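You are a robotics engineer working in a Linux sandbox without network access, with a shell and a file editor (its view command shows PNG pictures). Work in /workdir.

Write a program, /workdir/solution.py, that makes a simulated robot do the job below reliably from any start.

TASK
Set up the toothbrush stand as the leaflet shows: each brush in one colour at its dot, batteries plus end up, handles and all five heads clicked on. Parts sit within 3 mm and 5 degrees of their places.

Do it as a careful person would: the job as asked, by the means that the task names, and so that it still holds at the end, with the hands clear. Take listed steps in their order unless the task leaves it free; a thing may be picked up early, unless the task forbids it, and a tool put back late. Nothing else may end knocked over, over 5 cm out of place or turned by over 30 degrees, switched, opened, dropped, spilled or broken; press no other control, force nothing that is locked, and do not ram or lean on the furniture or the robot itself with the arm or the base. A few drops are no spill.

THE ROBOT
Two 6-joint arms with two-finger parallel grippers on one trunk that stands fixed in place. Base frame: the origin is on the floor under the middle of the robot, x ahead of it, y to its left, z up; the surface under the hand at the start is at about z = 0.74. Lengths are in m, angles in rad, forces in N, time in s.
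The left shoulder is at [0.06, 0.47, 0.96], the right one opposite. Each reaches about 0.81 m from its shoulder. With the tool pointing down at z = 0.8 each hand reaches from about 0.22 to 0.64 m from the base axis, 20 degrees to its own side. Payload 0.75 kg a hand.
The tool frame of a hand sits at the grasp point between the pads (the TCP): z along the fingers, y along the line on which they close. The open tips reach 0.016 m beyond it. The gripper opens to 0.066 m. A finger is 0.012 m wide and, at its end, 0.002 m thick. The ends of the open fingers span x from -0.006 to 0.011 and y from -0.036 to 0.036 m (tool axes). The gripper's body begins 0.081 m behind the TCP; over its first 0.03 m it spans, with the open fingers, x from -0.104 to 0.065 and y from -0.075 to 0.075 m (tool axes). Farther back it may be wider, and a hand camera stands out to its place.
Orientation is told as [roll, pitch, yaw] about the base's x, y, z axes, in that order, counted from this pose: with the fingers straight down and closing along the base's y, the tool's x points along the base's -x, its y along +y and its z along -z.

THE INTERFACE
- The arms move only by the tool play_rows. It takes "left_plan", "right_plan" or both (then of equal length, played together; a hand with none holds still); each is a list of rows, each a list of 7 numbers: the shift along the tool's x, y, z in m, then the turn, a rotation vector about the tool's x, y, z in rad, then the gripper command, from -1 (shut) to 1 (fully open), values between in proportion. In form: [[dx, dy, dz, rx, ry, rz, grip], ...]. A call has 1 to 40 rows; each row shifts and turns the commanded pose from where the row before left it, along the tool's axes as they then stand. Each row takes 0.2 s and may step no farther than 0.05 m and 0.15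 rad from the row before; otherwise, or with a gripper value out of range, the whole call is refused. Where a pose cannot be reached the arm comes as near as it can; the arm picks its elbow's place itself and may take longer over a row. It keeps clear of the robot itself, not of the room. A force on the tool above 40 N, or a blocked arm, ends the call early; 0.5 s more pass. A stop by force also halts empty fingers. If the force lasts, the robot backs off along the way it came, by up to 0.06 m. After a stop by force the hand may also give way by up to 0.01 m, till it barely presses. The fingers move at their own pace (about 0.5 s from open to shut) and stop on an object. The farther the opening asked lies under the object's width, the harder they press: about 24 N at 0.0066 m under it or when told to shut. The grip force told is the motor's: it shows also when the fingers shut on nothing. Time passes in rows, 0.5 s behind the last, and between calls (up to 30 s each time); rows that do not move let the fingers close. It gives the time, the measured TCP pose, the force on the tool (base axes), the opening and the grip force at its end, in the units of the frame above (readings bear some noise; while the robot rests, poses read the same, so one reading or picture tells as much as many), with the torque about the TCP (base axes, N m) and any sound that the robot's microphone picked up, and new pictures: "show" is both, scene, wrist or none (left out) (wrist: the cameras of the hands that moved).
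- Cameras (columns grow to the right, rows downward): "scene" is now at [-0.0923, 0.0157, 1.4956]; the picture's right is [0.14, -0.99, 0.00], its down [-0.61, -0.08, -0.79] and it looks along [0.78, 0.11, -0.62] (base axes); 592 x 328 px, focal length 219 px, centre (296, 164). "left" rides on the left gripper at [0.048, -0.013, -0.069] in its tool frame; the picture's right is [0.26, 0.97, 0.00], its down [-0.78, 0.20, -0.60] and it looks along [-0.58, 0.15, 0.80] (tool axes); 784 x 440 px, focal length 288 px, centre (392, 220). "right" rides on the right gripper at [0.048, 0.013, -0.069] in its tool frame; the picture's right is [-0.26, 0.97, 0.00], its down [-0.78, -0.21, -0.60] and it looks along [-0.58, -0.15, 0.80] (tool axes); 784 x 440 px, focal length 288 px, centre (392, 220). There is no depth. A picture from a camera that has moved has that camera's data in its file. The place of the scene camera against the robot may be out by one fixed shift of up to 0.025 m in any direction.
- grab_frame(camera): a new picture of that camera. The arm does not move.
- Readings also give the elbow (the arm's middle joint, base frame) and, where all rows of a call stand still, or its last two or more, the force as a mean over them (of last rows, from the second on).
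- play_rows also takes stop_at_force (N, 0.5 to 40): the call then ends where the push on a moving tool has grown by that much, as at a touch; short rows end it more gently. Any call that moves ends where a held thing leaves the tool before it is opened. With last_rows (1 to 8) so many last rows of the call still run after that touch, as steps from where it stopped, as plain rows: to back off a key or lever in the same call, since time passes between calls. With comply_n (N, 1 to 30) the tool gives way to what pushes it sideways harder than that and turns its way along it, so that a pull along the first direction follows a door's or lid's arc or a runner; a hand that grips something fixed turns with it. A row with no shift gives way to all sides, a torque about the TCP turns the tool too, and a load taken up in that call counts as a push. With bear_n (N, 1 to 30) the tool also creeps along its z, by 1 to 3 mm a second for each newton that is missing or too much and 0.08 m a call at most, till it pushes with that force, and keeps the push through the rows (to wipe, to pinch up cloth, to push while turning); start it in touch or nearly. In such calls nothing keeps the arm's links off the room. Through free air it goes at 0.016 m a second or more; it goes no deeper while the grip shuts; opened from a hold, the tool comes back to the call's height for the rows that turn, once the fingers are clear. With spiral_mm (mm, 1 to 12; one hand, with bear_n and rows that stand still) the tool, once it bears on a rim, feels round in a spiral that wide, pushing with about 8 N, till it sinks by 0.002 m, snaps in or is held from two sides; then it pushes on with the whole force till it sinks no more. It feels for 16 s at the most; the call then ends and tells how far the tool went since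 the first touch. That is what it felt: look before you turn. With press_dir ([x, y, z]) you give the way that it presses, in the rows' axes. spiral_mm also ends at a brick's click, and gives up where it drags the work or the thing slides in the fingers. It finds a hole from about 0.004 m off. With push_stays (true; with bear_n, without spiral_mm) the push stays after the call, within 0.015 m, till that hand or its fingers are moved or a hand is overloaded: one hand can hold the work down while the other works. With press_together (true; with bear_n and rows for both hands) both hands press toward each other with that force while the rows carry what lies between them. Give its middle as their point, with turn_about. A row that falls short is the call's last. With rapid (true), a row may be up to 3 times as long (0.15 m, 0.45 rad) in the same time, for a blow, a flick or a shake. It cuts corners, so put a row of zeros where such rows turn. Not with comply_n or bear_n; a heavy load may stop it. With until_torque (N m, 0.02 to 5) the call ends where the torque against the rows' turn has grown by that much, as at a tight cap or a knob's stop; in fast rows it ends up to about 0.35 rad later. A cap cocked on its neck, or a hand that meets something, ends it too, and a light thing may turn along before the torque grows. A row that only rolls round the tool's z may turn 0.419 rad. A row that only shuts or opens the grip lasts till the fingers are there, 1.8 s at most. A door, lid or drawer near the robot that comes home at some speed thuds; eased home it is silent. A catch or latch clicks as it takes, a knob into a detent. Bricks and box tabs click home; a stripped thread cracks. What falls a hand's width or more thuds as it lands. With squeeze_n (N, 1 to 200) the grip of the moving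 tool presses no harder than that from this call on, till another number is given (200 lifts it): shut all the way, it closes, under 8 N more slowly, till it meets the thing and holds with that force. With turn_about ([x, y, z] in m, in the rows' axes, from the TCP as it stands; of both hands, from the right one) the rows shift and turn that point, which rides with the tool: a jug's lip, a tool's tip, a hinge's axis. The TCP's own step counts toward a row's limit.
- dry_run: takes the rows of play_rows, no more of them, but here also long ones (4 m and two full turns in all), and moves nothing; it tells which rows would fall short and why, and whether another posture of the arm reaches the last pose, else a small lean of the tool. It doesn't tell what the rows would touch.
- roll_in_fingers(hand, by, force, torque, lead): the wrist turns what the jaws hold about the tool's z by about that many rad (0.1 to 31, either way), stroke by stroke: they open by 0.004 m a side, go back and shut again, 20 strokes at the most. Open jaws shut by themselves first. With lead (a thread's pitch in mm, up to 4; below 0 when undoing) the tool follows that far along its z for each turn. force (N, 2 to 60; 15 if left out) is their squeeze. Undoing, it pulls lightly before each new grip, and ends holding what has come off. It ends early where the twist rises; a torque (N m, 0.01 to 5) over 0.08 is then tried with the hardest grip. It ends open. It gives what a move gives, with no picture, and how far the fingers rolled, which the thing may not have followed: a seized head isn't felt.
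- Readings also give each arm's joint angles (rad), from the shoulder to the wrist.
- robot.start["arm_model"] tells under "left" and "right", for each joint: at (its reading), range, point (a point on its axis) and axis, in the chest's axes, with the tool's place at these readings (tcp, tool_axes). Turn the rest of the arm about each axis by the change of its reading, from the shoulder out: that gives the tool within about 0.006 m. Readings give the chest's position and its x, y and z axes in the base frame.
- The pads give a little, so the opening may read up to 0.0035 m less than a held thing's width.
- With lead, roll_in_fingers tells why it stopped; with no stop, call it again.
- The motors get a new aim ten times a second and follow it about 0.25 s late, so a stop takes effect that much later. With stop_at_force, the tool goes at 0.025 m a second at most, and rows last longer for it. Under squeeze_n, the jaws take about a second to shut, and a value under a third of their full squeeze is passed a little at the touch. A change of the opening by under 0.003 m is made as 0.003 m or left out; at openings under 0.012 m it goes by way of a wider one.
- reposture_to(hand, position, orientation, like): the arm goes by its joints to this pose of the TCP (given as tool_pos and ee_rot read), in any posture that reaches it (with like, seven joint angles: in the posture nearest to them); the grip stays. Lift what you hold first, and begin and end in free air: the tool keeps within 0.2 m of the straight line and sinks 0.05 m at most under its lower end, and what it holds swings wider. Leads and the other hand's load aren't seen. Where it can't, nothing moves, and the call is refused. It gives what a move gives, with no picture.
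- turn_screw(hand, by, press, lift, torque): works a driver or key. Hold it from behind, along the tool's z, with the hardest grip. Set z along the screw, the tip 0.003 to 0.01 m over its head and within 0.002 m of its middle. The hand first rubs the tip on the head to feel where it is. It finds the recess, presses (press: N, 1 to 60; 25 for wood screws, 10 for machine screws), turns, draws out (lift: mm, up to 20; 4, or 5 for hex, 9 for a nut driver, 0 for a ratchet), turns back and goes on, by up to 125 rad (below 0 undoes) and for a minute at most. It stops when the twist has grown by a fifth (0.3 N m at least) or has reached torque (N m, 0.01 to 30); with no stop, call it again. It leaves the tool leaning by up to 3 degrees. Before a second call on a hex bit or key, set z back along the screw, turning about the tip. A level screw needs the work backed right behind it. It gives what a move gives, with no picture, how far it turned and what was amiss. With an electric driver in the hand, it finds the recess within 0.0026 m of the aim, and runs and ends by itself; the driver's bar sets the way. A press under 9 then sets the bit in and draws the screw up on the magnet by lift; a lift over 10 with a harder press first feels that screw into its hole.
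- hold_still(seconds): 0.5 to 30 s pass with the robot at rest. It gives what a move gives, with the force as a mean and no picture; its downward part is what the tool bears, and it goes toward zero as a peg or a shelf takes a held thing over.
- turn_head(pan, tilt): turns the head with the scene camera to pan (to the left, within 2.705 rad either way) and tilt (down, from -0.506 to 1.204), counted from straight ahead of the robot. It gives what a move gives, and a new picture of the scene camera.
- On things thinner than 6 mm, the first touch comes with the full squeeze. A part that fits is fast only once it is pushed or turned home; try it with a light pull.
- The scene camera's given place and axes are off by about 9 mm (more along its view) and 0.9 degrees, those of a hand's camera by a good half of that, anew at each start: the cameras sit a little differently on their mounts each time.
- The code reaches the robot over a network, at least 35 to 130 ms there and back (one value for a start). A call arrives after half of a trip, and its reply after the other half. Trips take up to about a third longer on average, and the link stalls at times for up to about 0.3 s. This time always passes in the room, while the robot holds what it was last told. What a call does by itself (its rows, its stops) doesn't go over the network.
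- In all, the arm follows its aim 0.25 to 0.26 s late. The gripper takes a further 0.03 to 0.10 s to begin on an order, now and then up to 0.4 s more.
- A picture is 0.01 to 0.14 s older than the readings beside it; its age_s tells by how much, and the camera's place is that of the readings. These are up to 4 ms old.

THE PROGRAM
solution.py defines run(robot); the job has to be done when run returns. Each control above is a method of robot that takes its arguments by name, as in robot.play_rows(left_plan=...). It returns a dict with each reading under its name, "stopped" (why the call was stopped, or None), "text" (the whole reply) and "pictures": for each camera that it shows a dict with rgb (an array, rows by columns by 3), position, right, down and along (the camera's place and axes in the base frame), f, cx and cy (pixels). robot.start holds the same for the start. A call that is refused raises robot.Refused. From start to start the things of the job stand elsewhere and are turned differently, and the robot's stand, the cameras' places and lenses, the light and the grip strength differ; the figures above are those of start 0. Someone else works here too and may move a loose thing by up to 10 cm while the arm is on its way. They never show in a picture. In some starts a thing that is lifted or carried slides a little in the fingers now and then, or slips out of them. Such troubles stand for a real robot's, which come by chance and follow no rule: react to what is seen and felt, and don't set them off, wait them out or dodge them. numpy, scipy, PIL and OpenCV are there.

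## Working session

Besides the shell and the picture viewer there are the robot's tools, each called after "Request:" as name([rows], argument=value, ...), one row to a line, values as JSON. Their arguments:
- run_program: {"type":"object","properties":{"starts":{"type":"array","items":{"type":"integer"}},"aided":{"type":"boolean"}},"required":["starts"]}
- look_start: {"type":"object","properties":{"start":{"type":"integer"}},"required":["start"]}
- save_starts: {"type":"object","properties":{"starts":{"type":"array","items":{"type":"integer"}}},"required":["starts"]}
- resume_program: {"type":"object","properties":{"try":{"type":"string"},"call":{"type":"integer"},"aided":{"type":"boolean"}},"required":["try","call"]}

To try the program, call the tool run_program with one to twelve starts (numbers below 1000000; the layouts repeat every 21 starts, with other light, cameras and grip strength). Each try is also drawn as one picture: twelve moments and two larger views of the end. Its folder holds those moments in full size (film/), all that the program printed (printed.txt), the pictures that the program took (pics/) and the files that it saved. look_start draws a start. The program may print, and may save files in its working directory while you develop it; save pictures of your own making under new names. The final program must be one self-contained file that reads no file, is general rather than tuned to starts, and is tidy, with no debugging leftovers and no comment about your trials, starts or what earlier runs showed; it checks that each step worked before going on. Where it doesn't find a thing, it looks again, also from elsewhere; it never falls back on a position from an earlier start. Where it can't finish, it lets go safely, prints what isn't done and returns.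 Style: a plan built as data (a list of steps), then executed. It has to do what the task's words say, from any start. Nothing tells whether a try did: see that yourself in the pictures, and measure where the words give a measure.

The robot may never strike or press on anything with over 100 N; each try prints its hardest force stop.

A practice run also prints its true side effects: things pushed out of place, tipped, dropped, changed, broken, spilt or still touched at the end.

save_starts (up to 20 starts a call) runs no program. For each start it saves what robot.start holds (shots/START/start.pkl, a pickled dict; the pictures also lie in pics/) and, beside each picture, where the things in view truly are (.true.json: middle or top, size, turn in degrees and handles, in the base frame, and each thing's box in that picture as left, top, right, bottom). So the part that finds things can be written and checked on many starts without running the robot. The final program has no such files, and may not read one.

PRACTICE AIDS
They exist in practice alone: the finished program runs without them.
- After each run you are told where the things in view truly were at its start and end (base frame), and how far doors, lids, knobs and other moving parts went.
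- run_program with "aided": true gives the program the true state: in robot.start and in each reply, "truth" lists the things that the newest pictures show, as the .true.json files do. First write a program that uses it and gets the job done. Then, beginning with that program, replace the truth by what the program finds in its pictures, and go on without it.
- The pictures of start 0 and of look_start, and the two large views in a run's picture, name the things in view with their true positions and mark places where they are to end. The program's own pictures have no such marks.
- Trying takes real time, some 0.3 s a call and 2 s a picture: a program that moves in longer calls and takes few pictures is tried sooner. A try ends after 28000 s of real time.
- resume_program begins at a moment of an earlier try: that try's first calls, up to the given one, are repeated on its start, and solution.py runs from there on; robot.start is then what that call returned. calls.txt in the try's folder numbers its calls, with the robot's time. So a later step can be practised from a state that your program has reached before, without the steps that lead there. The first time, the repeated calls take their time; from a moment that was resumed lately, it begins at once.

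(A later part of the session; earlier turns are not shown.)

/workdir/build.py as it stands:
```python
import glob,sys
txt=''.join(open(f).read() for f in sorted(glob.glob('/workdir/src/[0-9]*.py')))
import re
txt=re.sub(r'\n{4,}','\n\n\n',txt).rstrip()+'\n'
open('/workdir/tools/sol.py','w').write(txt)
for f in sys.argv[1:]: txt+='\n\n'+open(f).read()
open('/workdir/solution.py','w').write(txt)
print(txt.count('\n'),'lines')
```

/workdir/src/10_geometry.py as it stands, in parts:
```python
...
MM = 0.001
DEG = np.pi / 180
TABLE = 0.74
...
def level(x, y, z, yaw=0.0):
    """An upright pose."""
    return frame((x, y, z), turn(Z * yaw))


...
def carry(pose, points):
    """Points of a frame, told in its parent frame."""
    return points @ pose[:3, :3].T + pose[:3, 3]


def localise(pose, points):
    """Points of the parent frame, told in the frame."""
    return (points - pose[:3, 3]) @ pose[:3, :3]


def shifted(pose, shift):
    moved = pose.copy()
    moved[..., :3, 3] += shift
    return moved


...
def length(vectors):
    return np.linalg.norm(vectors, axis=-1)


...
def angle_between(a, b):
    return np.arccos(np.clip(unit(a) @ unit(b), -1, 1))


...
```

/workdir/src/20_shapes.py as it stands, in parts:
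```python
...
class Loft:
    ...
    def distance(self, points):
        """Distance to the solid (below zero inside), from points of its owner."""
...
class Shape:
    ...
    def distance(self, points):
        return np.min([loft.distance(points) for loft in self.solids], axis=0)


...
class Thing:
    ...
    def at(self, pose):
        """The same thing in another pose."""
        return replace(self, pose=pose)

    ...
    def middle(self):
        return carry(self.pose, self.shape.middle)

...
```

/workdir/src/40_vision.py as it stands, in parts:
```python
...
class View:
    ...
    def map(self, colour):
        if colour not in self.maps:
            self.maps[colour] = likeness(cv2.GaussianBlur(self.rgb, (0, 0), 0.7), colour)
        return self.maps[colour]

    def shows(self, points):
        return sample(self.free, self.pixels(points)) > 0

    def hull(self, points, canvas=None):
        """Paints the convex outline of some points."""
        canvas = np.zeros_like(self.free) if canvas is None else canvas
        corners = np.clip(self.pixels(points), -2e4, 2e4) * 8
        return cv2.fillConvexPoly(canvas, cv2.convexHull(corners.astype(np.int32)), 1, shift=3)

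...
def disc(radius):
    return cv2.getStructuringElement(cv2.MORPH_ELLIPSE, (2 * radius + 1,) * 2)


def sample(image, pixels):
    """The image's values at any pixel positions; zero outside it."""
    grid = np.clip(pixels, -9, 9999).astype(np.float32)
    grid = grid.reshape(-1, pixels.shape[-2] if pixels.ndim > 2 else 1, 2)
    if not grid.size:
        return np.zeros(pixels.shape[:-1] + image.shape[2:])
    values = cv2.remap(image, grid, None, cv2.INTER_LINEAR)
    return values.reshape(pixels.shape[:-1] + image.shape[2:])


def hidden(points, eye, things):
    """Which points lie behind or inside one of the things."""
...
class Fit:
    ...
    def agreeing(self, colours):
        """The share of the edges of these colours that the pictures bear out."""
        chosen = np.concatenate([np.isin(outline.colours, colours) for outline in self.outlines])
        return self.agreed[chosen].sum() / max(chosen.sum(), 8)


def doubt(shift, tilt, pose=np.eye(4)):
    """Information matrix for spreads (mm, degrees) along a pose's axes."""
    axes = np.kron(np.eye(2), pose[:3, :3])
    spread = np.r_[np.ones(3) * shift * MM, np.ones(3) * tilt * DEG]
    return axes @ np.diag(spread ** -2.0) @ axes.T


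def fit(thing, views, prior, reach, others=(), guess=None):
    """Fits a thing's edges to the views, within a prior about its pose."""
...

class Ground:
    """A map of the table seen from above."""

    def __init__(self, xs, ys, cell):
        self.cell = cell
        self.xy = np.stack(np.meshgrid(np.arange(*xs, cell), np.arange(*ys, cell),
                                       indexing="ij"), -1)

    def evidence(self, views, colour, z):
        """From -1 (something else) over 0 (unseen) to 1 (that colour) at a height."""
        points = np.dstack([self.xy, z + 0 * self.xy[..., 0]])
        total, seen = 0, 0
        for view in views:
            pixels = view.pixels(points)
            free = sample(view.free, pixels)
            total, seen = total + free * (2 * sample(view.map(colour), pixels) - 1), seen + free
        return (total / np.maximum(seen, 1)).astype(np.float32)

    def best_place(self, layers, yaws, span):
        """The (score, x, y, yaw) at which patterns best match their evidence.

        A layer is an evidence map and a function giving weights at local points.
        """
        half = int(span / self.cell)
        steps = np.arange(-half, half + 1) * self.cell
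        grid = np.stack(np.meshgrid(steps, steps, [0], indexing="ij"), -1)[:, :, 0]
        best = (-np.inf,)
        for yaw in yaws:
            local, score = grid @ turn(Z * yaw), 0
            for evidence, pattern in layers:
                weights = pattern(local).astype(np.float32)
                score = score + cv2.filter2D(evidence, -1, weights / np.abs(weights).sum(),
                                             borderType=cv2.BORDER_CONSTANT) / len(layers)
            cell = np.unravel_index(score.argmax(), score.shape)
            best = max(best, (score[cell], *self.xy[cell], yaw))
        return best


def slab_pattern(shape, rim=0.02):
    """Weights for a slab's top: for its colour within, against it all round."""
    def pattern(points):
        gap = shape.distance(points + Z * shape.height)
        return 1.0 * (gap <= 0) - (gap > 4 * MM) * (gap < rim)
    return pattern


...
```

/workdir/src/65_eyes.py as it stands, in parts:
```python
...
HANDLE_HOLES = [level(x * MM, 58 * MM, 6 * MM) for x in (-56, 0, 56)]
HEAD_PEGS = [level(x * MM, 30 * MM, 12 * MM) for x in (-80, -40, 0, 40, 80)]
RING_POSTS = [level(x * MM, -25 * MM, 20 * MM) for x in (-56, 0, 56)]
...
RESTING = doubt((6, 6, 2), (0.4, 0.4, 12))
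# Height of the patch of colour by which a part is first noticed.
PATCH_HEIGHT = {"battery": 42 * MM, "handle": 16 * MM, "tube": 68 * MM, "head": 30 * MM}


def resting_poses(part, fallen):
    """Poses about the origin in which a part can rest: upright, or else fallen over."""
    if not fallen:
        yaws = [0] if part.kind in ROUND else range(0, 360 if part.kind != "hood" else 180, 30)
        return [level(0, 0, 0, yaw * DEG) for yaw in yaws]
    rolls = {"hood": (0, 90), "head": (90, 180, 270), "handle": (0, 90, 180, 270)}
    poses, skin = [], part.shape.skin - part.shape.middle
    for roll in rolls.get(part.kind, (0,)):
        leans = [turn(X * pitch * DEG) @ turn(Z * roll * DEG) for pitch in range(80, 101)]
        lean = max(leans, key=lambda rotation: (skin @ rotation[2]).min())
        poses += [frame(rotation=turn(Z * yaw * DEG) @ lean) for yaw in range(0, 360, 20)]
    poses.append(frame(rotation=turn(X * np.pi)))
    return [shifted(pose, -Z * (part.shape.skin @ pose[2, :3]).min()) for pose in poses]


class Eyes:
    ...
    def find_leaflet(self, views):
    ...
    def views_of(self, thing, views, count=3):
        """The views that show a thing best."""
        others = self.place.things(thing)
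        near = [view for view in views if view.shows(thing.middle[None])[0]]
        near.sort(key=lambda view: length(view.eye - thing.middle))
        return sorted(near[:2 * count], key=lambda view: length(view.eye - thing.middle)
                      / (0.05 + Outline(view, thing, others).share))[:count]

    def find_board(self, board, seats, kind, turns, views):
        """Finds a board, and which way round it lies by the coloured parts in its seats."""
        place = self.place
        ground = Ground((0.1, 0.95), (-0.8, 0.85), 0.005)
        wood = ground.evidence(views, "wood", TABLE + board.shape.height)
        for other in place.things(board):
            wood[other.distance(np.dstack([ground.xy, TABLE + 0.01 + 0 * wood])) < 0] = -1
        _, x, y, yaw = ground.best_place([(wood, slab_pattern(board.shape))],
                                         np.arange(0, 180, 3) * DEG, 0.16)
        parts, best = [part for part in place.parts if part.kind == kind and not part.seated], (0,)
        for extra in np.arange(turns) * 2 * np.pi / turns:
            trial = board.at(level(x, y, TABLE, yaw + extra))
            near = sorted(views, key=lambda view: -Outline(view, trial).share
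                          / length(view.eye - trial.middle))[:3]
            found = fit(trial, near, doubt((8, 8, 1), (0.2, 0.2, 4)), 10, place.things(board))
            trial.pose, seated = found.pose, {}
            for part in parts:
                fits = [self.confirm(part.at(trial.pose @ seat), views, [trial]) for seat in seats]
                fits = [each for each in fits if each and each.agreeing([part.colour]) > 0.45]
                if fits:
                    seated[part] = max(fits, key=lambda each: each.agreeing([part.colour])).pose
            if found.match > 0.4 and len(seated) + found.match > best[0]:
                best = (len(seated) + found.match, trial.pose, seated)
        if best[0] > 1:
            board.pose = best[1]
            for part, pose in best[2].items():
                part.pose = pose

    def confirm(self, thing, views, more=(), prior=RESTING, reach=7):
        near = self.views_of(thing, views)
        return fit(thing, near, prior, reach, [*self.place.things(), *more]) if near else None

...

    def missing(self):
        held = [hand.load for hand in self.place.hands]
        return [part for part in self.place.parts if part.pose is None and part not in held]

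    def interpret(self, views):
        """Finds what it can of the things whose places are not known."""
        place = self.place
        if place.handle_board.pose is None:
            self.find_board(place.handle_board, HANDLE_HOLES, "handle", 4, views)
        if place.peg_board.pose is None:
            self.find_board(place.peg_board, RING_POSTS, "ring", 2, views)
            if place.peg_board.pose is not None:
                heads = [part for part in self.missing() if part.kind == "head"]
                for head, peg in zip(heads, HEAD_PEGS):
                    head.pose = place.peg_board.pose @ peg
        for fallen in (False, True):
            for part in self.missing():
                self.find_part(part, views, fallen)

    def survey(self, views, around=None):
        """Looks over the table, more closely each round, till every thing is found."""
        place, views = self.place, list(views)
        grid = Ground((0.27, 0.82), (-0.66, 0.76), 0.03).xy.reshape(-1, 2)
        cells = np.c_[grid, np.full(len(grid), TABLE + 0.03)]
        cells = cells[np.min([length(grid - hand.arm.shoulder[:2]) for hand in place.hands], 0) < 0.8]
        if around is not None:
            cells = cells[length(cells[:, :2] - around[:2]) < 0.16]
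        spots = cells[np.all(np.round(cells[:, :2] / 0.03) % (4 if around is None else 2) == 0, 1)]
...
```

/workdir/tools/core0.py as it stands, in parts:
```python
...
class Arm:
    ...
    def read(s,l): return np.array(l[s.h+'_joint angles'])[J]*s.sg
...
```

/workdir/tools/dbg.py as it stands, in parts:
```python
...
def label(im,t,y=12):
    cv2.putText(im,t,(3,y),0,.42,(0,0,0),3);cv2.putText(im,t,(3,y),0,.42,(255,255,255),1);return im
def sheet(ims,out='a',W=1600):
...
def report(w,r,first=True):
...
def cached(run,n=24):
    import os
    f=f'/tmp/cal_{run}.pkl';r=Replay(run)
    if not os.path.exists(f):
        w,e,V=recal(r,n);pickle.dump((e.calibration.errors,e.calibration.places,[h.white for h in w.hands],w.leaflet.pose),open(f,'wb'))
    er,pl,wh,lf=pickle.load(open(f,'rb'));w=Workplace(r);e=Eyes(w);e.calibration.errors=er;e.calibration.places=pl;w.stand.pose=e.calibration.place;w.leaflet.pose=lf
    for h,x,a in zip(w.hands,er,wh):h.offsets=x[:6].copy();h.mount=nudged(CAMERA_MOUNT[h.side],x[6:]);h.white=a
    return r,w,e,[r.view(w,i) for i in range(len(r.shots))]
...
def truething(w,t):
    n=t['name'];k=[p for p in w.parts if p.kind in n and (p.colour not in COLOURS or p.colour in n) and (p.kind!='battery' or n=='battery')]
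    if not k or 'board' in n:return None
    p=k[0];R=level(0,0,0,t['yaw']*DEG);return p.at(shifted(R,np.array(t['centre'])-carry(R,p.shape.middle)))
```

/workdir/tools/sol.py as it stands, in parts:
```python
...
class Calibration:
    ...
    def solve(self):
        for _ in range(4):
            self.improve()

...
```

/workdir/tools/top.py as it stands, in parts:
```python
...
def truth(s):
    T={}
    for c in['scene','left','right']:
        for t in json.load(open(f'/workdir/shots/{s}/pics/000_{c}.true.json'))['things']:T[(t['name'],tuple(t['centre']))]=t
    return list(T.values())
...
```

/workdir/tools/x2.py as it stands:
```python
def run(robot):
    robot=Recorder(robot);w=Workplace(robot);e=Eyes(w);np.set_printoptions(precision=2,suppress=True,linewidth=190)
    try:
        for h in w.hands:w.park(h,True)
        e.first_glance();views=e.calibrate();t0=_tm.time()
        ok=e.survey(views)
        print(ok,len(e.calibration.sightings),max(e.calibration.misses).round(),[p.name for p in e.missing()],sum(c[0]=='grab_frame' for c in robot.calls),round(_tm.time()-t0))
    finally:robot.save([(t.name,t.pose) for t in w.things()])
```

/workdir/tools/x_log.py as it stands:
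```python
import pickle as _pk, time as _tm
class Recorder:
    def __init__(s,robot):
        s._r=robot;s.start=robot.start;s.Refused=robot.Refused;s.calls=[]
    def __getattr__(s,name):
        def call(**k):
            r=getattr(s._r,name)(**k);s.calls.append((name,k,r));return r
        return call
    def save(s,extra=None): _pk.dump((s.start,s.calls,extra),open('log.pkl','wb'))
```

View /workdir/view/a.png

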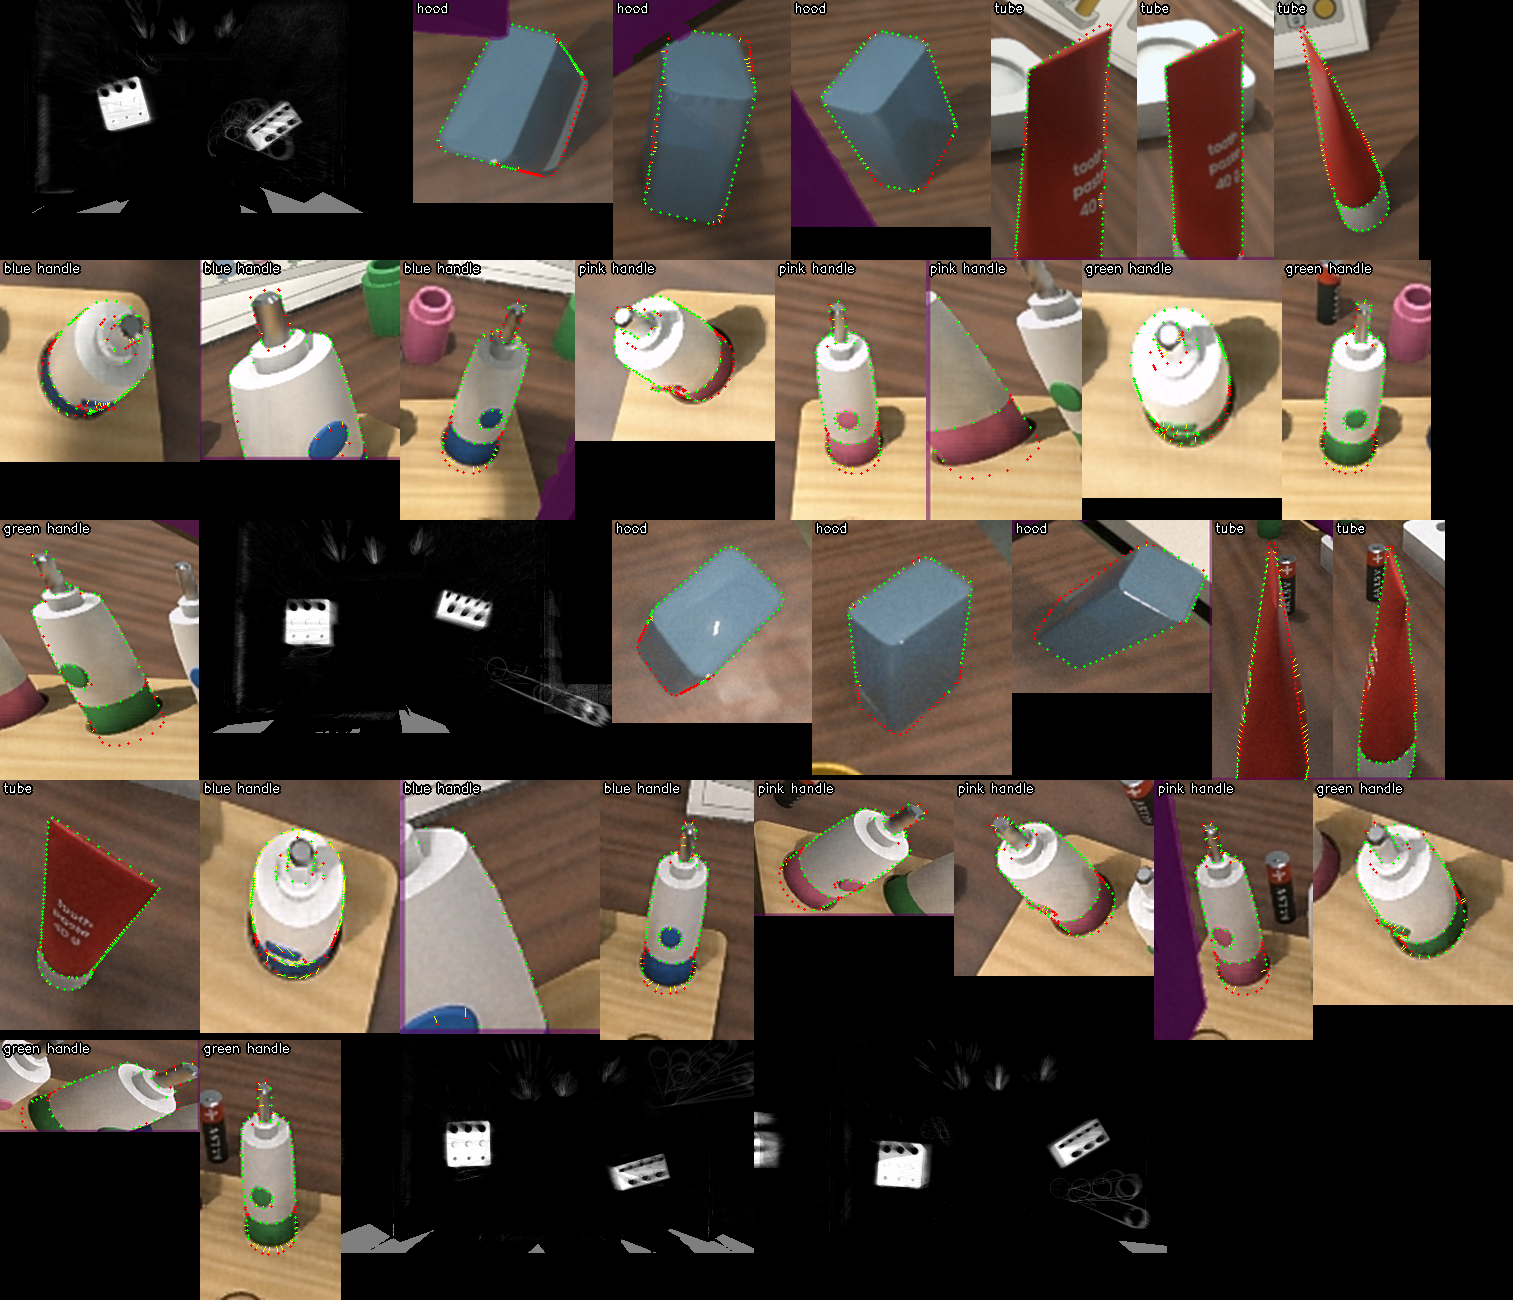

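```bash
cd /workdir/src; python - <<'E'
s=open('65_eyes.py').read()
a=s.index('    def find_board(');b=s.index('    def missing(')
new='''    def confirm(self, thing, views, prior=RESTING):
        """Fits a thing to its best views; gives how well they bear it out, and its pose."""
        near, things = self.views_of(thing, views), self.place.things()
        if not near:
            return 0, thing.pose
        pose = fit(thing, near, prior, 8, things).pose
        fits = [fit(thing.at(pose), [view], doubt(2.5, 1), 5, things) for view in near]
        merits = [(found.match + found.agreeing([thing.colour])) / 2 for found in fits]
        counts = np.array([found.count for found in fits])
        return merits @ counts / (counts.sum() + 10), pose

    def table(self, cell, around=None):
        """A map of what the hands can reach, or of the part of it around a point."""
        ground = Ground((0.18, 0.85), (-0.72, 0.8), cell)
        ground.open = np.min([length(ground.xy - hand.arm.shoulder[:2])
                              for hand in self.place.hands], axis=0) < 0.82
        if around is not None:
            ground.open &= length(ground.xy - around[:2]) < 0.17
        if self.place.leaflet.pose is not None:
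            ground.open &= localise(self.place.leaflet.pose, ground.at(TABLE))[..., 1] < 0
        return ground

    def find_board(self, board, seats, kind, views):
        """Finds a board, and which way round it lies by the coloured parts in its seats."""
        place, ground = self.place, self.table(0.005)
        wood = ground.evidence(views, "wood", TABLE + board.shape.height) * ground.open
        for other in place.things(board):
            wood[other.distance(ground.at(TABLE + 0.01)) < 0] = -1
        score, x, y, yaw = ground.best_place([(wood, slab_pattern(board.shape))],
                                             np.arange(0, 180, 3) * DEG, 0.16)
        parts = [part for part in place.parts if part.kind == kind and not part.seated
                 and part not in [hand.load for hand in place.hands]]
        choices = []
        for extra in np.arange(4) * np.pi / 2:
            pose = level(x, y, TABLE, yaw + extra)
            for order in itertools.permutations(seats, len(parts)):
                signs = [evidence(views, part.colour, carry(pose @ seat, patch_of(part))[None])[0]
                         for part, seat in zip(parts, order)]
                choices.append((sum(signs), pose, list(zip(parts, order, signs))))
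        _, pose, seating = max(choices, key=lambda choice: choice[0])
        if score > 0.3:
            board.pose = self.confirm(board.at(pose), views, doubt((5, 5, 1), (0.2, 0.2, 3)))[1]
            for part, seat, sign in seating:
                if sign > -0.4:
                    part.pose = board.pose @ seat

    def floor(self, points):
        """Height of the table, or of a board or the stand, under points."""
        heights = np.full(points.shape[:-1], TABLE)
        for thing in self.place.things():
            if thing.kind in ("board", "stand"):
                heights[thing.distance(points * [1, 1, 0] + Z * (TABLE + MM)) < 0] += thing.shape.height
        return heights

    def hunches(self, colour, height, views, around):
        """Unexplained points, at a height over the floor, that show a colour from all sides."""
        ground = self.table(0.004, around)
        points = ground.at(self.floor(ground.at(TABLE)) + height)
        signs = np.full(ground.open.shape, -1, np.float32)
        signs[ground.open] = evidence(views, colour, points[ground.open])
        likely = signs > -0.6
        for thing in self.place.things():
            signs[likely] -= 2 * (thing.distance(points[likely]) < 0.005)
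        signs = cv2.GaussianBlur(np.maximum(signs, -1), (0, 0), 1)
        for _ in range(3):
            peak = np.unravel_index(signs.argmax(), signs.shape)
            if signs[peak] < -0.5:
                return
            away = length(points - points[peak])
            weights = np.maximum(signs - signs[peak] + 0.3, 0) * (away < 0.04)
            yield np.tensordot(weights, points, 2) / weights.sum()
            signs[away < 0.025] = -1

    def find_part(self, part, views, around=None):
        """Looks for a part, upright or fallen, wherever its colour shows."""
        best, things = (0.42, None), self.place.things()
        for fallen in (False, True):
            poses = resting_poses(part, fallen)
            prior = doubt((8, 8, 2), (3, 3, 15)) if fallen else RESTING
            for point in self.hunches(part.colour, carry(poses[0], patch_of(part))[2], views, around):
                guesses = [part.at(shifted(pose, (point - carry(pose, patch_of(part))) * [1, 1, 0]
                                           + Z * self.floor(point))) for pose in poses]
                near = self.views_of(guesses[0], views, 2)
                fits = [fit(guess, near, prior, 8, things) for guess in guesses if near]
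                for rough in sorted(fits, key=lambda found: -found.match)[:3]:
                    merit, pose = self.confirm(part.at(rough.pose), views, prior)
                    merit -= 0.05 * fallen
                    if merit > best[0] and all(thing.distance(part.at(pose).middle) > 0
                                               for thing in things):
                        best = (merit, pose)
                if best[0] > 0.62:
                    break
            if best[0] > 0.62:
                break
        part.merit, part.pose = best
        if part.kind == "tube" and part.pose is not None:
            self.read_tube(part, views)

    def read_tube(self, tube, views):
        """Turns the tube's pose so that its print lies on the front."""
        print_area = np.array([(x, -9, z) for x in range(-6, 7) for z in range(52, 72)]) * MM
        sides = []
        for pose in (tube.pose, tube.pose @ level(0, 0, 0, np.pi)):
            points, inks = carry(pose, print_area), []
            for view in views:
                if (angle_between(view.eye - tube.middle, -pose[:3, 1]) < 65 * DEG
                        and length(view.eye - tube.middle) < 0.45 and view.shows(points).all()
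                        and not hidden(points[::37], view.eye, self.place.things(tube)).any()):
                    rgb = sample(view.rgb, view.pixels(points))
                    inks.append(np.std(rgb[:, 1] / (rgb[:, 0] + 0.02)))
            sides.append((np.median(inks) if inks else 0.045, pose))
        tube.inks = [side[0] for side in sides]
        tube.pose = max(sides, key=lambda side: side[0])[1]

'''
s=s[:a]+new+s[b:]
a=s.index('        if place.handle_board.pose is None:');b=s.index('    def survey(')
s=s[:a]+'''        if place.handle_board.pose is None:
            self.find_board(place.handle_board, HANDLE_HOLES, "handle", views)
        if place.peg_board.pose is None:
            self.find_board(place.peg_board, RING_POSTS, "ring", views)
            if place.peg_board.pose is not None:
                heads = [part for part in self.missing() if part.kind == "head"]
                for head, peg in zip(heads, HEAD_PEGS):
                    head.pose = place.peg_board.pose @ peg
        for part in self.missing():
            self.find_part(part, views)

'''+s[b:]
s=s.replace('''def resting_poses(''','''def patch_of(part):
    return Z * PATCH_HEIGHT.get(part.kind, part.shape.middle[2])


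def resting_poses(''').replace('"handle": 16 * MM','"handle": 20 * MM')
open('65_eyes.py','w').write(s)
s=open('40_vision.py').read()
a=s.index('    def evidence(');b=s.index('    def best_place(')
s=s[:a]+'''    def at(self, z):
        return np.dstack([self.xy, z + 0 * self.xy[..., 0]])

    def evidence(self, views, colour, z):
        return evidence(views, colour, self.at(z))

'''+s[b:]
s=s.replace('''class Ground:''','''def evidence(views, colour, points):
    """From -1 (something else) over 0 (unseen) to 1 (that colour) for each point."""
    total, seen = 0, 0
    for view in views:
        pixels = view.pixels(points)
        weight = sample(view.free, pixels) * (0.35 / length(points - view.eye)) ** 2
        total, seen = total + weight * (2 * sample(view.map(colour), pixels) - 1), seen + weight
    return ((total - 0.05) / (seen + 0.1)).astype(np.float32)


class Ground:''').replace('''            for evidence, pattern in layers:''','''            for signs, pattern in layers:''').replace('cv2.filter2D(evidence,','cv2.filter2D(signs,')
s=s.replace('''    grid = np.clip(pixels, -9, 9999).astype(np.float32)
    grid = grid.reshape(-1, pixels.shape[-2] if pixels.ndim > 2 else 1, 2)
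    if not grid.size:
        return np.zeros(pixels.shape[:-1] + image.shape[2:])
    values = cv2.remap(image, grid, None, cv2.INTER_LINEAR)
    return values.reshape(pixels.shape[:-1] + image.shape[2:])''','''    count = pixels.size // 2
    grid = np.zeros((count // 256 + 1, 256, 2), np.float32)
    grid.reshape(-1, 2)[:count] = np.clip(pixels, -9, 9999).reshape(-1, 2)
    values = cv2.remap(image, grid, None, cv2.INTER_LINEAR).reshape(-1, *image.shape[2:])
    return values[:count].reshape(pixels.shape[:-1] + image.shape[2:])''')
open('40_vision.py','w').write(s)
E
cd ..; python build.py; cd tools; cat > t9.py <<'E'
from dbg import *
import sys
for run in sys.argv[1:]:
    r,w,e,V=cached(run);t1=time.time();e.find_leaflet(V);e.interpret(V[::-1])
    print(run,round(time.time()-t1),report(w,r),[(p.name[:6]+p.kind[0],round(p.merit,2)) for p in w.parts if hasattr(p,'merit')],[np.round(p.inks,3) for p in w.parts if hasattr(p,'inks')],flush=True)
E
timeout 400 python t9.py 013_start8 013_start19 013_start14 013_start3 2>&1 | sed 's/np.float64//g'
```

```text
1367 lines
013_start8 29 [] [('blue cc', (0.76)), ('pink cc', (0.8)), ('green c', (0.8)), ('tubet', (0.62)), ('cupc', (0.6)), ('hoodh', (0.57)), ('batterb', (0.67)), ('batterb', (0.52)), ('batterb', (0.49))] [array([0.02, 0.17], dtype=float32)]
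013_start19 23 ['MISSING battery', 'MISSING battery', 'MISSING battery'] [('blue rr', (0.69)), ('blue cc', (0.81)), ('pink rr', (0.63)), ('pink cc', (0.86)), ('green r', (0.83)), ('green c', (0.72)), ('tubet', (0.66)), ('cupc', (0.8)), ('hoodh', (0.53)), ('batterb', 0.42), ('batterb', 0.42), ('batterb', 0.42)] [array([0.04, 0.02])]
013_start14 21 ['hood [-0.  0. -1.] yaw-6 upTrue', 'MISSING battery', 'MISSING battery', 'MISSING battery'] [('blue rr', (0.61)), ('blue cc', (0.74)), ('pink cc', (0.78)), ('green c', (0.8)), ('tubet', (0.88)), ('cupc', (0.88)), ('hoodh', (0.52)), ('batterb', 0.42), ('batterb', 0.42), ('batterb', 0.42)] [array([0.  , 0.16], dtype=float32)]
013_start3 30 ['MISSING pink handle', 'hood [ -44. 1016.  -13.] yaw-18 upFalse', 'MISSING battery', 'MISSING battery'] [('blue cc', (0.65)), ('pink hh', 0.42), ('pink cc', (0.72)), ('green c', (0.86)), ('tubet', (0.86)), ('cupc', (0.73)), ('hoodh', (0.42)), ('batterb', (0.59)), ('batterb', 0.42), ('batterb', 0.42)] [array([0.01, 0.15], dtype=float32)]
```

```bash
cd /workdir/tools; cat > t10.py <<'E'
from dbg import *
ims=[]
for run in['013_start19','013_start14','013_start3']:
    r,w,e,V=cached(run);T=list(r.truth.values());e.find_leaflet(V)
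    st=[t for t in T if 'stand' in t['name']][0];off=np.r_[w.stand.pose[:2,3]-st['centre'][:2],0]
    th=[x for x in (truething(w,t) for t in T) if x];print(run)
    for x in th:x.pose=shifted(x.pose,off)
    for x in th:
        if x.kind in('battery','hood','ring','handle'):
            zs={'battery':(.02,.036,.04,.044,.048),'hood':(.02,.04,.06,.08),'ring':(.002,.004,.007),'handle':(.014,.018,.022,.026)}[x.kind]
            P=carry(x.pose,np.array([Z*z for z in zs]));print(' ',x.name,x.pose[:3,3],evidence(V,x.colour,P),evidence(V,'black',P)[:1],[round(e.confirm(x,V)[0],2)])
E
timeout 300 python t10.py
```

```text
013_start19
  battery [0.39 0.23 0.74] [-0.95  0.21 -0.2  -1.   -1.  ] [0.27] [np.float64(0.51)]
  blue ring [ 0.56 -0.26  0.76] [-0.69 -0.86 -0.77] [-0.97] [np.float64(0.67)]
  battery [0.64 0.13 0.74] [-1.    0.61  0.   -1.   -1.  ] [0.75] [np.float64(0.61)]
  pink ring [ 0.59 -0.15  0.76] [-0.48 -0.66 -0.66] [-1.] [np.float64(0.6)]
  battery [0.66 0.47 0.74] [-0.99 -0.22 -0.24 -0.9  -0.99] [-0.13] [np.float64(0.54)]
  green ring [ 0.58 -0.21  0.76] [-0.58 -0.74 -0.53] [-0.99] [np.float64(0.81)]
  hood [ 0.44 -0.42  0.74] [0.97 0.97 0.94 0.97] [-0.96] [np.float64(0.51)]
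  blue handle [0.6  0.36 0.75] [ 0.66  0.14 -0.79 -1.  ] [-1.] [np.float64(0.52)]
  pink handle [0.6  0.47 0.75] [ 0.43  0.05 -0.46 -0.96] [-1.] [np.float64(0.58)]
  green handle [0.6  0.42 0.75] [ 0.34 -0.18 -0.7  -0.99] [-1.] [np.float64(0.57)]
013_start14
  battery [0.62 0.22 0.74] [-0.96  0.53 -0.13 -0.99 -1.  ] [0.71] [np.float64(0.57)]
  blue ring [ 0.41 -0.42  0.76] [-0.43 -0.8  -0.94] [-0.99] [np.float64(0.6)]
  battery [0.43 0.12 0.74] [-0.96  0.57 -0.36 -0.99 -1.  ] [0.43] [np.float64(0.55)]
  pink ring [ 0.38 -0.31  0.76] [-0.11 -0.4  -0.43] [-0.99] [np.float64(0.58)]
  battery [0.64 0.18 0.74] [-1.    0.9  -0.15 -0.99 -1.  ] [0.83] [np.float64(0.62)]
  green ring [ 0.4  -0.37  0.76] [-0.14 -0.52 -0.73] [-0.99] [np.float64(0.82)]
  hood [ 0.49 -0.2   0.74] [0.99 0.99 0.99 0.99] [-0.95] [np.float64(0.56)]
  blue handle [0.59 0.29 0.75] [ 0.59  0.16 -0.72 -1.  ] [-0.95] [np.float64(0.55)]
  pink handle [0.59 0.4  0.75] [ 0.04  0.02 -0.78 -1.  ] [-1.] [np.float64(0.52)]
  green handle [0.59 0.34 0.75] [ 0.27  0.16 -0.65 -0.96] [-1.] [np.float64(0.5)]
013_start3
  battery [0.67 0.14 0.74] [-1.    0.94  0.56 -0.6  -1.  ] [0.91] [np.float64(0.61)]
  blue ring [ 0.55 -0.53  0.76] [-0.11 -0.24 -0.62] [-0.99] [np.float64(0.72)]
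  battery [0.76 0.25 0.74] [-0.99  0.75  0.55 -0.63 -0.99] [0.57] [np.float64(0.61)]
  pink ring [ 0.49 -0.43  0.76] [ 0.05 -0.5  -0.07] [-1.] [np.float64(0.64)]
  battery [ 0.69 -0.2   0.74] [-1.    0.77  0.33 -0.91 -1.  ] [0.86] [np.float64(0.59)]
  green ring [ 0.52 -0.48  0.76] [-0.03 -0.14 -0.27] [-1.] [np.float64(0.8)]
  hood [ 0.77 -0.42  0.74] [0.73 0.73 0.72 0.9 ] [-0.97] [np.float64(0.8)]
  blue handle [0.5  0.21 0.75] [ 0.54  0.26 -0.44 -0.99] [-0.99] [np.float64(0.54)]
  pink handle [0.51 0.32 0.75] [-0.03 -0.25 -0.57 -0.62] [-0.99] [np.float64(0.57)]
  green handle [0.51 0.26 0.75] [-0.34 -0.58 -0.78 -0.99] [-0.99] [np.float64(0.46)]
```

```bash
cd /workdir/src; python - <<'E'
s=open('65_eyes.py').read()
s=s.replace('"battery": 42 * MM, "handle": 20 * MM','"battery": 35 * MM, "handle": 12 * MM')
s=s.replace('''            ground.open &= localise(self.place.leaflet.pose, ground.at(TABLE))[..., 1] < 0
''','''            across, back, _ = localise(self.place.leaflet.pose, ground.at(TABLE)).transpose(2, 0, 1)
            ground.open &= (back < 0.01) | (np.abs(across) > 0.2)
''')
s=s.replace('''                signs = [evidence(views, part.colour, carry(pose @ seat, patch_of(part))[None])[0]
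                         for part, seat in zip(parts, order)]
                choices.append((sum(signs), pose, list(zip(parts, order, signs))))
''','''                signs = [evidence(views, part.colour, carry(pose @ seat, patch_of(part) + AROUND))
                         for part, seat in zip(parts, order)]
                choices.append((np.sum(signs), pose, list(zip(parts, order))))
''')
s=s.replace('''            for part, seat, sign in seating:
                if sign > -0.4:
                    part.pose = board.pose @ seat
''','''            for part, seat in seating:
                part.merit, pose = self.confirm(part.at(board.pose @ seat), views)
                part.pose = board.pose @ seat if part.merit > 0.35 else None
''')
s=s.replace('''

def patch_of''','''
AROUND = np.array([X, Y, -X, -Y]) * 7 * MM


def patch_of''',1).replace('30 * MM}\n\nAROUND','30 * MM}\nAROUND')
open('65_eyes.py','w').write(s)
E
cd ..; python build.py; cd tools; timeout 400 python t9.py 013_start8 013_start19 013_start14 013_start3 2>&1 | sed 's/np.float64//g'
```

```text
1369 lines
013_start8 29 [] [('blue hh', (0.57)), ('blue rr', (0.78)), ('blue cc', (0.76)), ('pink hh', (0.55)), ('pink rr', (0.62)), ('pink cc', (0.8)), ('green h', (0.54)), ('green r', (0.71)), ('green c', (0.8)), ('tubet', (0.62)), ('cupc', (0.6)), ('hoodh', (0.57)), ('batterb', (0.66)), ('batterb', (0.54)), ('batterb', (0.48))] [array([0.02, 0.17], dtype=float32)]
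013_start19 23 [] [('blue hh', (0.51)), ('blue rr', (0.68)), ('blue cc', (0.81)), ('pink hh', (0.6)), ('pink rr', (0.62)), ('pink cc', (0.86)), ('green h', (0.64)), ('green r', (0.83)), ('green c', (0.72)), ('tubet', (0.66)), ('cupc', (0.8)), ('hoodh', (0.53)), ('batterb', (0.59)), ('batterb', (0.56)), ('batterb', (0.48))] [array([0.04, 0.02])]
013_start14 21 ['hood [-0.  0. -1.] yaw-6 upTrue', 'MISSING battery', 'MISSING battery', 'MISSING battery'] [('blue hh', (0.62)), ('blue rr', (0.6)), ('blue cc', (0.74)), ('pink hh', (0.59)), ('pink rr', (0.57)), ('pink cc', (0.78)), ('green h', (0.55)), ('green r', (0.79)), ('green c', (0.8)), ('tubet', (0.88)), ('cupc', (0.88)), ('hoodh', (0.52)), ('batterb', 0.42), ('batterb', 0.42), ('batterb', 0.42)] [array([0.  , 0.16], dtype=float32)]
013_start3 16 [] [('blue hh', (0.53)), ('blue rr', (0.73)), ('blue cc', (0.65)), ('pink hh', (0.62)), ('pink rr', (0.58)), ('pink cc', (0.72)), ('green h', (0.55)), ('green r', (0.78)), ('green c', (0.86)), ('tubet', (0.86)), ('cupc', (0.73)), ('hoodh', (0.8)), ('batterb', (0.63)), ('batterb', (0.6)), ('batterb', (0.58))] [array([0.01, 0.15], dtype=float32)]
```

```bash
cd /workdir/tools; cat > t10.py <<'E'
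from dbg import *
r,w,e,V=cached('013_start14');e.find_leaflet(V);e.interpret(V[::-1])
for h in (.035,.007):
  for p in e.hunches('red',h,V,None):print(p,evidence(V,'red',p[None]),sum(v.shows(p[None])[0] for v in V))
g=e.table(.003);s=g.evidence(V,'red',TABLE+.035)*g.open;im=cv2.cvtColor(((s[::-1,::-1]+1)*127).astype('u1'),cv2.COLOR_GRAY2BGR)
sheet([im]+[label(cv2.resize(v.raw[::-1,::-1,::-1],None,fx=.33,fy=.33,interpolation=cv2.INTER_AREA),f'{i}') for i,v in enumerate(V) if i>=24])
E
timeout 300 python t10.py
```

```text
[ 0.19 -0.17  0.77] [0.63] 1
[ 0.2  -0.15  0.78] [0.65] 1
[ 0.21 -0.11  0.77] [-0.12] 2
[ 0.19 -0.14  0.75] [0.23] 3
[ 0.18 -0.24  0.75] [0.77] 2
[0.19 0.18 0.75] [0.53] 5
```

View /workdir/view/a.png

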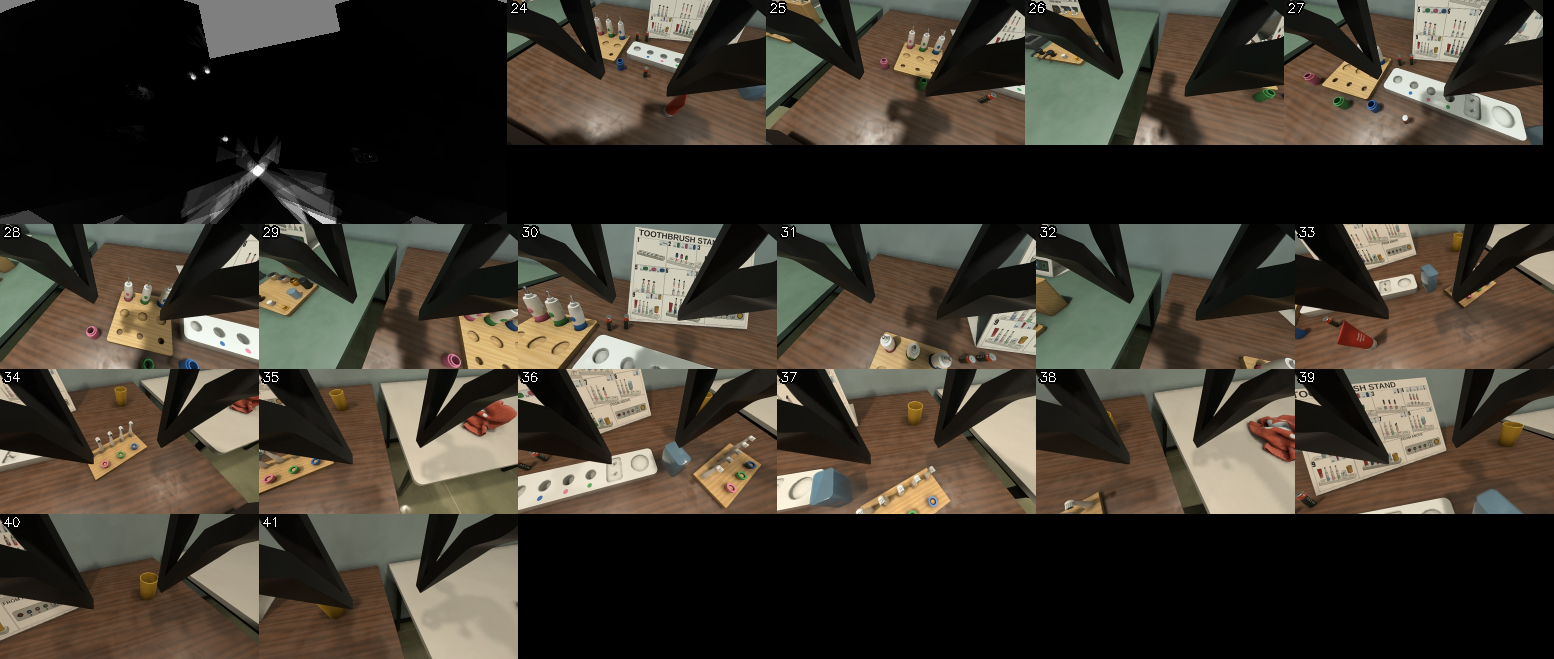

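```bash
cd /workdir/src; python - <<'E'
s=open('65_eyes.py').read()
s=s.replace('''        signs = np.full(ground.open.shape, -1, np.float32)
''','''        signs = np.full(ground.open.shape, -1, np.float32)
        views = [copy.copy(view) for view in views]
        for view in views:
            known = np.zeros_like(view.free)
            for thing in self.place.things():
                if thing.colour == colour and thing.kind != "stand":
                    view.hull(carry(thing.pose, thing.shape.skin), known)
            view.free = view.free & (1 - cv2.dilate(known, disc(4)))
''').replace('''        for _ in range(3):
            peak''','''        for _ in range(4):
            peak''')
open('65_eyes.py','w').write(s)
E
cd ..; python build.py tools/x_log.py tools/x2.py; cd tools; timeout 400 python t9.py 013_start14 013_start19 2>&1 | sed 's/np.float64//g' | cut -c1-200
```

```text
1397 lines
013_start14 17 ['hood [-0.  0. -1.] yaw-6 upTrue'] [('blue hh', (0.62)), ('blue rr', (0.6)), ('blue cc', (0.74)), ('pink hh', (0.59)), ('pink rr', (0.57)), ('pink cc', (0.78)), ('green h', (0.55)), ('
013_start19 16 [] [('blue hh', (0.51)), ('blue rr', (0.68)), ('blue cc', (0.81)), ('pink hh', (0.6)), ('pink rr', (0.62)), ('pink cc', (0.86)), ('green h', (0.64)), ('green r', (0.83)), ('green c', (0
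```

Request:
run_program(starts=[0,2,5,10], aided=true)

```text
start 0: the program ran to its end; ended at 355 s after 240 calls; force stops 0; side effects: none; picture: runs/014_start0/film.png
truly, at the start (base frame, m): toothbrush stand middle [0.578, -0.061, 0.759], turned -89.0 degrees; blue battery case middle [0.443, 0.003, 0.762], turned -178.0 degrees; battery middle [0.528, 0.441, 0.765], turned 96.0 degrees; blue marker ring middle [0.397, -0.451, 0.764], turned 83.0 degrees; pink battery case middle [0.42, 0.117, 0.762], turned 39.0 degrees; battery middle [0.379, 0.188, 0.765], turned -35.0 degrees; pink marker ring middle [0.411, -0.34, 0.764], turned 83.0 degrees; green battery case middle [0.42, 0.18, 0.762], turned 6.0 degrees; battery middle [0.377, 0.35, 0.765], turned -138.0 degrees; green marker ring middle [0.404, -0.396, 0.764], turned 83.0 degrees; dust hood middle [0.684, -0.254, 0.782], turned 73.0 degrees; rinsing cup middle [0.428, -0.13, 0.781], turned -119.0 degrees; toothpaste tube middle [0.653, -0.434, 0.801], turned -97.0 degrees; blue brush handle middle [0.664, 0.204, 0.8], turned -85.0 degrees; pink brush handle middle [0.654, 0.315, 0.8], turned -85.0 degrees; green brush handle middle [0.659, 0.26, 0.8], turned -85.0 degrees
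truly, at the end (base frame, m): toothbrush stand middle [0.578, -0.061, 0.759], turned -89.0 degrees; blue battery case middle [0.443, 0.003, 0.762], turned -178.0 degrees; battery middle [0.528, 0.441, 0.765], turned 96.0 degrees; pink battery case middle [0.42, 0.117, 0.762], turned 39.0 degrees; battery middle [0.379, 0.188, 0.765], turned -35.0 degrees; green battery case middle [0.42, 0.18, 0.762], turned 6.0 degrees; battery middle [0.377, 0.35, 0.765], turned -138.0 degrees; dust hood middle [0.684, -0.254, 0.782], turned 73.0 degrees; rinsing cup middle [0.428, -0.13, 0.781], turned -119.0 degrees; toothpaste tube middle [0.653, -0.434, 0.801], turned -97.0 degrees; blue brush handle middle [0.664, 0.204, 0.8], turned -85.0 degrees; pink brush handle middle [0.654, 0.315, 0.8], turned -85.0 degrees; green brush handle middle [0.659, 0.26, 0.8], turned -85.0 degrees; brush head middle [0.468, -0.323, 0.788], turned -97.0 degrees; brush head middle [0.463, -0.363, 0.788], turned -97.0 degrees; handle board middle [0.601, 0.254, 0.749], turned -85.0 degrees
False 20 3.0 ['green case', 'battery', 'battery'] 77 291

start 2: the program ran to its end; ended at 120 s after 79 calls; force stops 0; side effects: none; picture: runs/014_start2/film.png
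truly, at the start (base frame, m): toothbrush stand middle [0.533, 0.236, 0.759], turned -91.0 degrees; blue battery case middle [0.7, 0.397, 0.762], turned 162.0 degrees; battery middle [0.487, 0.656, 0.765], turned 27.0 degrees; blue marker ring middle [0.392, -0.198, 0.764], turned 93.0 degrees; pink battery case middle [0.416, 0.373, 0.762], turned 43.0 degrees; battery middle [0.666, 0.232, 0.765], turned -161.0 degrees; pink marker ring middle [0.386, -0.086, 0.764], turned 93.0 degrees; battery middle [0.66, 0.186, 0.765], turned -25.0 degrees; green marker ring middle [0.389, -0.142, 0.764], turned 93.0 degrees; dust hood middle [0.569, -0.011, 0.782], turned -142.0 degrees; rinsing cup middle [0.325, 0.229, 0.781], turned -55.0 degrees; toothpaste tube middle [0.47, 0.002, 0.801], turned 95.0 degrees; blue brush handle middle [0.557, 0.473, 0.8], turned -89.0 degrees; pink brush handle middle [0.556, 0.585, 0.8], turned -89.0 degrees; green brush handle middle [0.556, 0.529, 0.8], turned -89.0 degrees; brush head middle [0.439, -0.059, 0.788], turned -87.0 degrees
truly, at the end (base frame, m): toothbrush stand middle [0.533, 0.236, 0.759], turned -91.0 degrees; blue battery case middle [0.7, 0.397, 0.762], turned 162.0 degrees; battery middle [0.487, 0.656, 0.765], turned 27.0 degrees; pink battery case middle [0.416, 0.373, 0.762], turned 43.0 degrees; green battery case middle [0.644, 0.514, 0.762], turned 78.0 degrees; dust hood middle [0.569, -0.011, 0.782], turned -142.0 degrees; rinsing cup middle [0.325, 0.229, 0.781], turned -55.0 degrees; toothpaste tube middle [0.47, 0.002, 0.801], turned 95.0 degrees; blue brush handle middle [0.557, 0.473, 0.8], turned -89.0 degrees; pink brush handle middle [0.556, 0.585, 0.8], turned -89.0 degrees; green brush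 handle middle [0.556, 0.529, 0.8], turned -89.0 degrees; brush head middle [0.439, -0.059, 0.788], turned -87.0 degrees; brush head middle [0.441, -0.099, 0.788], turned -87.0 degrees; brush head middle [0.444, -0.139, 0.788], turned -87.0 degrees; brush head middle [0.446, -0.179, 0.788], turned -87.0 degrees; brush head middle [0.448, -0.219, 0.788], turned -87.0 degrees
True 14 4.0 [] 24 52

start 5: the program ran to its end; ended at 131 s after 97 calls; force stops 0; side effects: none; picture: runs/014_start5/film.png
truly, at the start (base frame, m): toothbrush stand middle [0.561, -0.01, 0.759], turned -176.0 degrees; blue battery case middle [0.679, 0.233, 0.762], turned 114.0 degrees; battery middle [0.548, 0.556, 0.765], turned -41.0 degrees; blue marker ring middle [0.473, -0.372, 0.764], turned 86.0 degrees; pink battery case middle [0.453, 0.504, 0.762], turned -10.0 degrees; battery middle [0.558, 0.128, 0.765], turned -16.0 degrees; pink marker ring middle [0.482, -0.26, 0.764], turned 86.0 degrees; green battery case middle [0.431, 0.145, 0.762], turned 42.0 degrees; battery middle [0.541, 0.197, 0.765], turned -165.0 degrees; green marker ring middle [0.478, -0.316, 0.764], turned 86.0 degrees; dust hood middle [0.651, -0.247, 0.782], turned -120.0 degrees; rinsing cup middle [0.507, -0.161, 0.781], turned -94.0 degrees; toothpaste tube middle [0.421, -0.134, 0.801], turned 151.0 degrees; blue brush handle middle [0.5, 0.286, 0.8], turned -75.0 degrees; pink brush handle middle [0.471, 0.394, 0.8], turned -75.0 degrees; green brush handle middle [0.485, 0.34, 0.8], turned -75.0 degrees
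truly, at the end (base frame, m): toothbrush stand middle [0.561, -0.01, 0.759], turned -176.0 degrees; blue battery case middle [0.679, 0.233, 0.762], turned 114.0 degrees; battery middle [0.548, 0.556, 0.765], turned -41.0 degrees; blue marker ring middle [0.473, -0.372, 0.764], turned 86.0 degrees; pink battery case middle [0.453, 0.504, 0.762], turned -10.0 degrees; battery middle [0.558, 0.128, 0.765], turned -16.0 degrees; pink marker ring middle [0.482, -0.26, 0.764], turned 86.0 degrees; green battery case middle [0.431, 0.145, 0.762], turned 42.0 degrees; battery middle [0.541, 0.197, 0.765], turned -165.0 degrees; green marker ring middle [0.478, -0.316, 0.764], turned 86.0 degrees; dust hood middle [0.651, -0.247, 0.782], turned -120.0 degrees; rinsing cup middle [0.507, -0.161, 0.781], turned -94.0 degrees; toothpaste tube middle [0.421, -0.134, 0.801], turned 151.0 degrees; blue brush handle middle [0.5, 0.286, 0.8], turned -75.0 degrees; pink brush handle middle [0.471, 0.394, 0.8], turned -75.0 degrees; green brush handle middle [0.485, 0.34, 0.8], turned -75.0 degrees
True 20 13.0 [] 30 53

start 10: the program ran to its end; ended at 309 s after 183 calls; force stops 0; side effects: none; picture: runs/014_start10/film.png
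truly, at the start (base frame, m): toothbrush stand middle [0.574, 0.013, 0.759], turned 132.0 degrees; blue battery case middle [0.683, 0.349, 0.762], turned 164.0 degrees; battery middle [0.428, 0.44, 0.765], turned 48.0 degrees; blue marker ring middle [0.307, -0.323, 0.764], turned 61.0 degrees; pink battery case middle [0.693, 0.271, 0.762], turned -146.0 degrees; battery middle [0.272, 0.118, 0.765], turned 122.0 degrees; pink marker ring middle [0.362, -0.225, 0.764], turned 61.0 degrees; green battery case middle [0.708, 0.219, 0.762], turned 49.0 degrees; battery middle [0.506, 0.46, 0.765], turned -72.0 degrees; green marker ring middle [0.335, -0.274, 0.764], turned 61.0 degrees; dust hood middle [0.684, -0.245, 0.782], turned 157.0 degrees; rinsing cup middle [0.576, -0.343, 0.781], turned 90.0 degrees; toothpaste tube middle [0.584, -0.223, 0.801], turned 116.0 degrees; blue brush handle middle [0.593, 0.236, 0.8], turned -91.0 degrees; pink brush handle middle [0.594, 0.348, 0.8], turned -91.0 degrees; green brush handle middle [0.594, 0.292, 0.8], turned -91.0 degrees
truly, at the end (base frame, m): toothbrush stand middle [0.574, 0.013, 0.759], turned 132.0 degrees; blue battery case middle [0.683, 0.349, 0.762], turned 164.0 degrees; battery middle [0.428, 0.44, 0.765], turned 48.0 degrees; blue marker ring middle [0.307, -0.323, 0.764], turned 61.0 degrees; pink battery case middle [0.693, 0.271, 0.762], turned -146.0 degrees; battery middle [0.272, 0.118, 0.765], turned 122.0 degrees; pink marker ring middle [0.362, -0.225, 0.764], turned 61.0 degrees; green battery case middle [0.708, 0.219, 0.762], turned 49.0 degrees; battery middle [0.506, 0.46, 0.765], turned -72.0 degrees; green marker ring middle [0.335, -0.274, 0.764], turned 61.0 degrees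; dust hood middle [0.684, -0.245, 0.782], turned 157.0 degrees; rinsing cup middle [0.576, -0.343, 0.781], turned 90.0 degrees; toothpaste tube middle [0.584, -0.223, 0.801], turned 116.0 degrees; blue brush handle middle [0.593, 0.236, 0.8], turned -91.0 degrees; pink brush handle middle [0.594, 0.348, 0.8], turned -91.0 degrees; green brush handle middle [0.594, 0.292, 0.8], turned -91.0 degrees
True 20 12.0 [] 58 208
```

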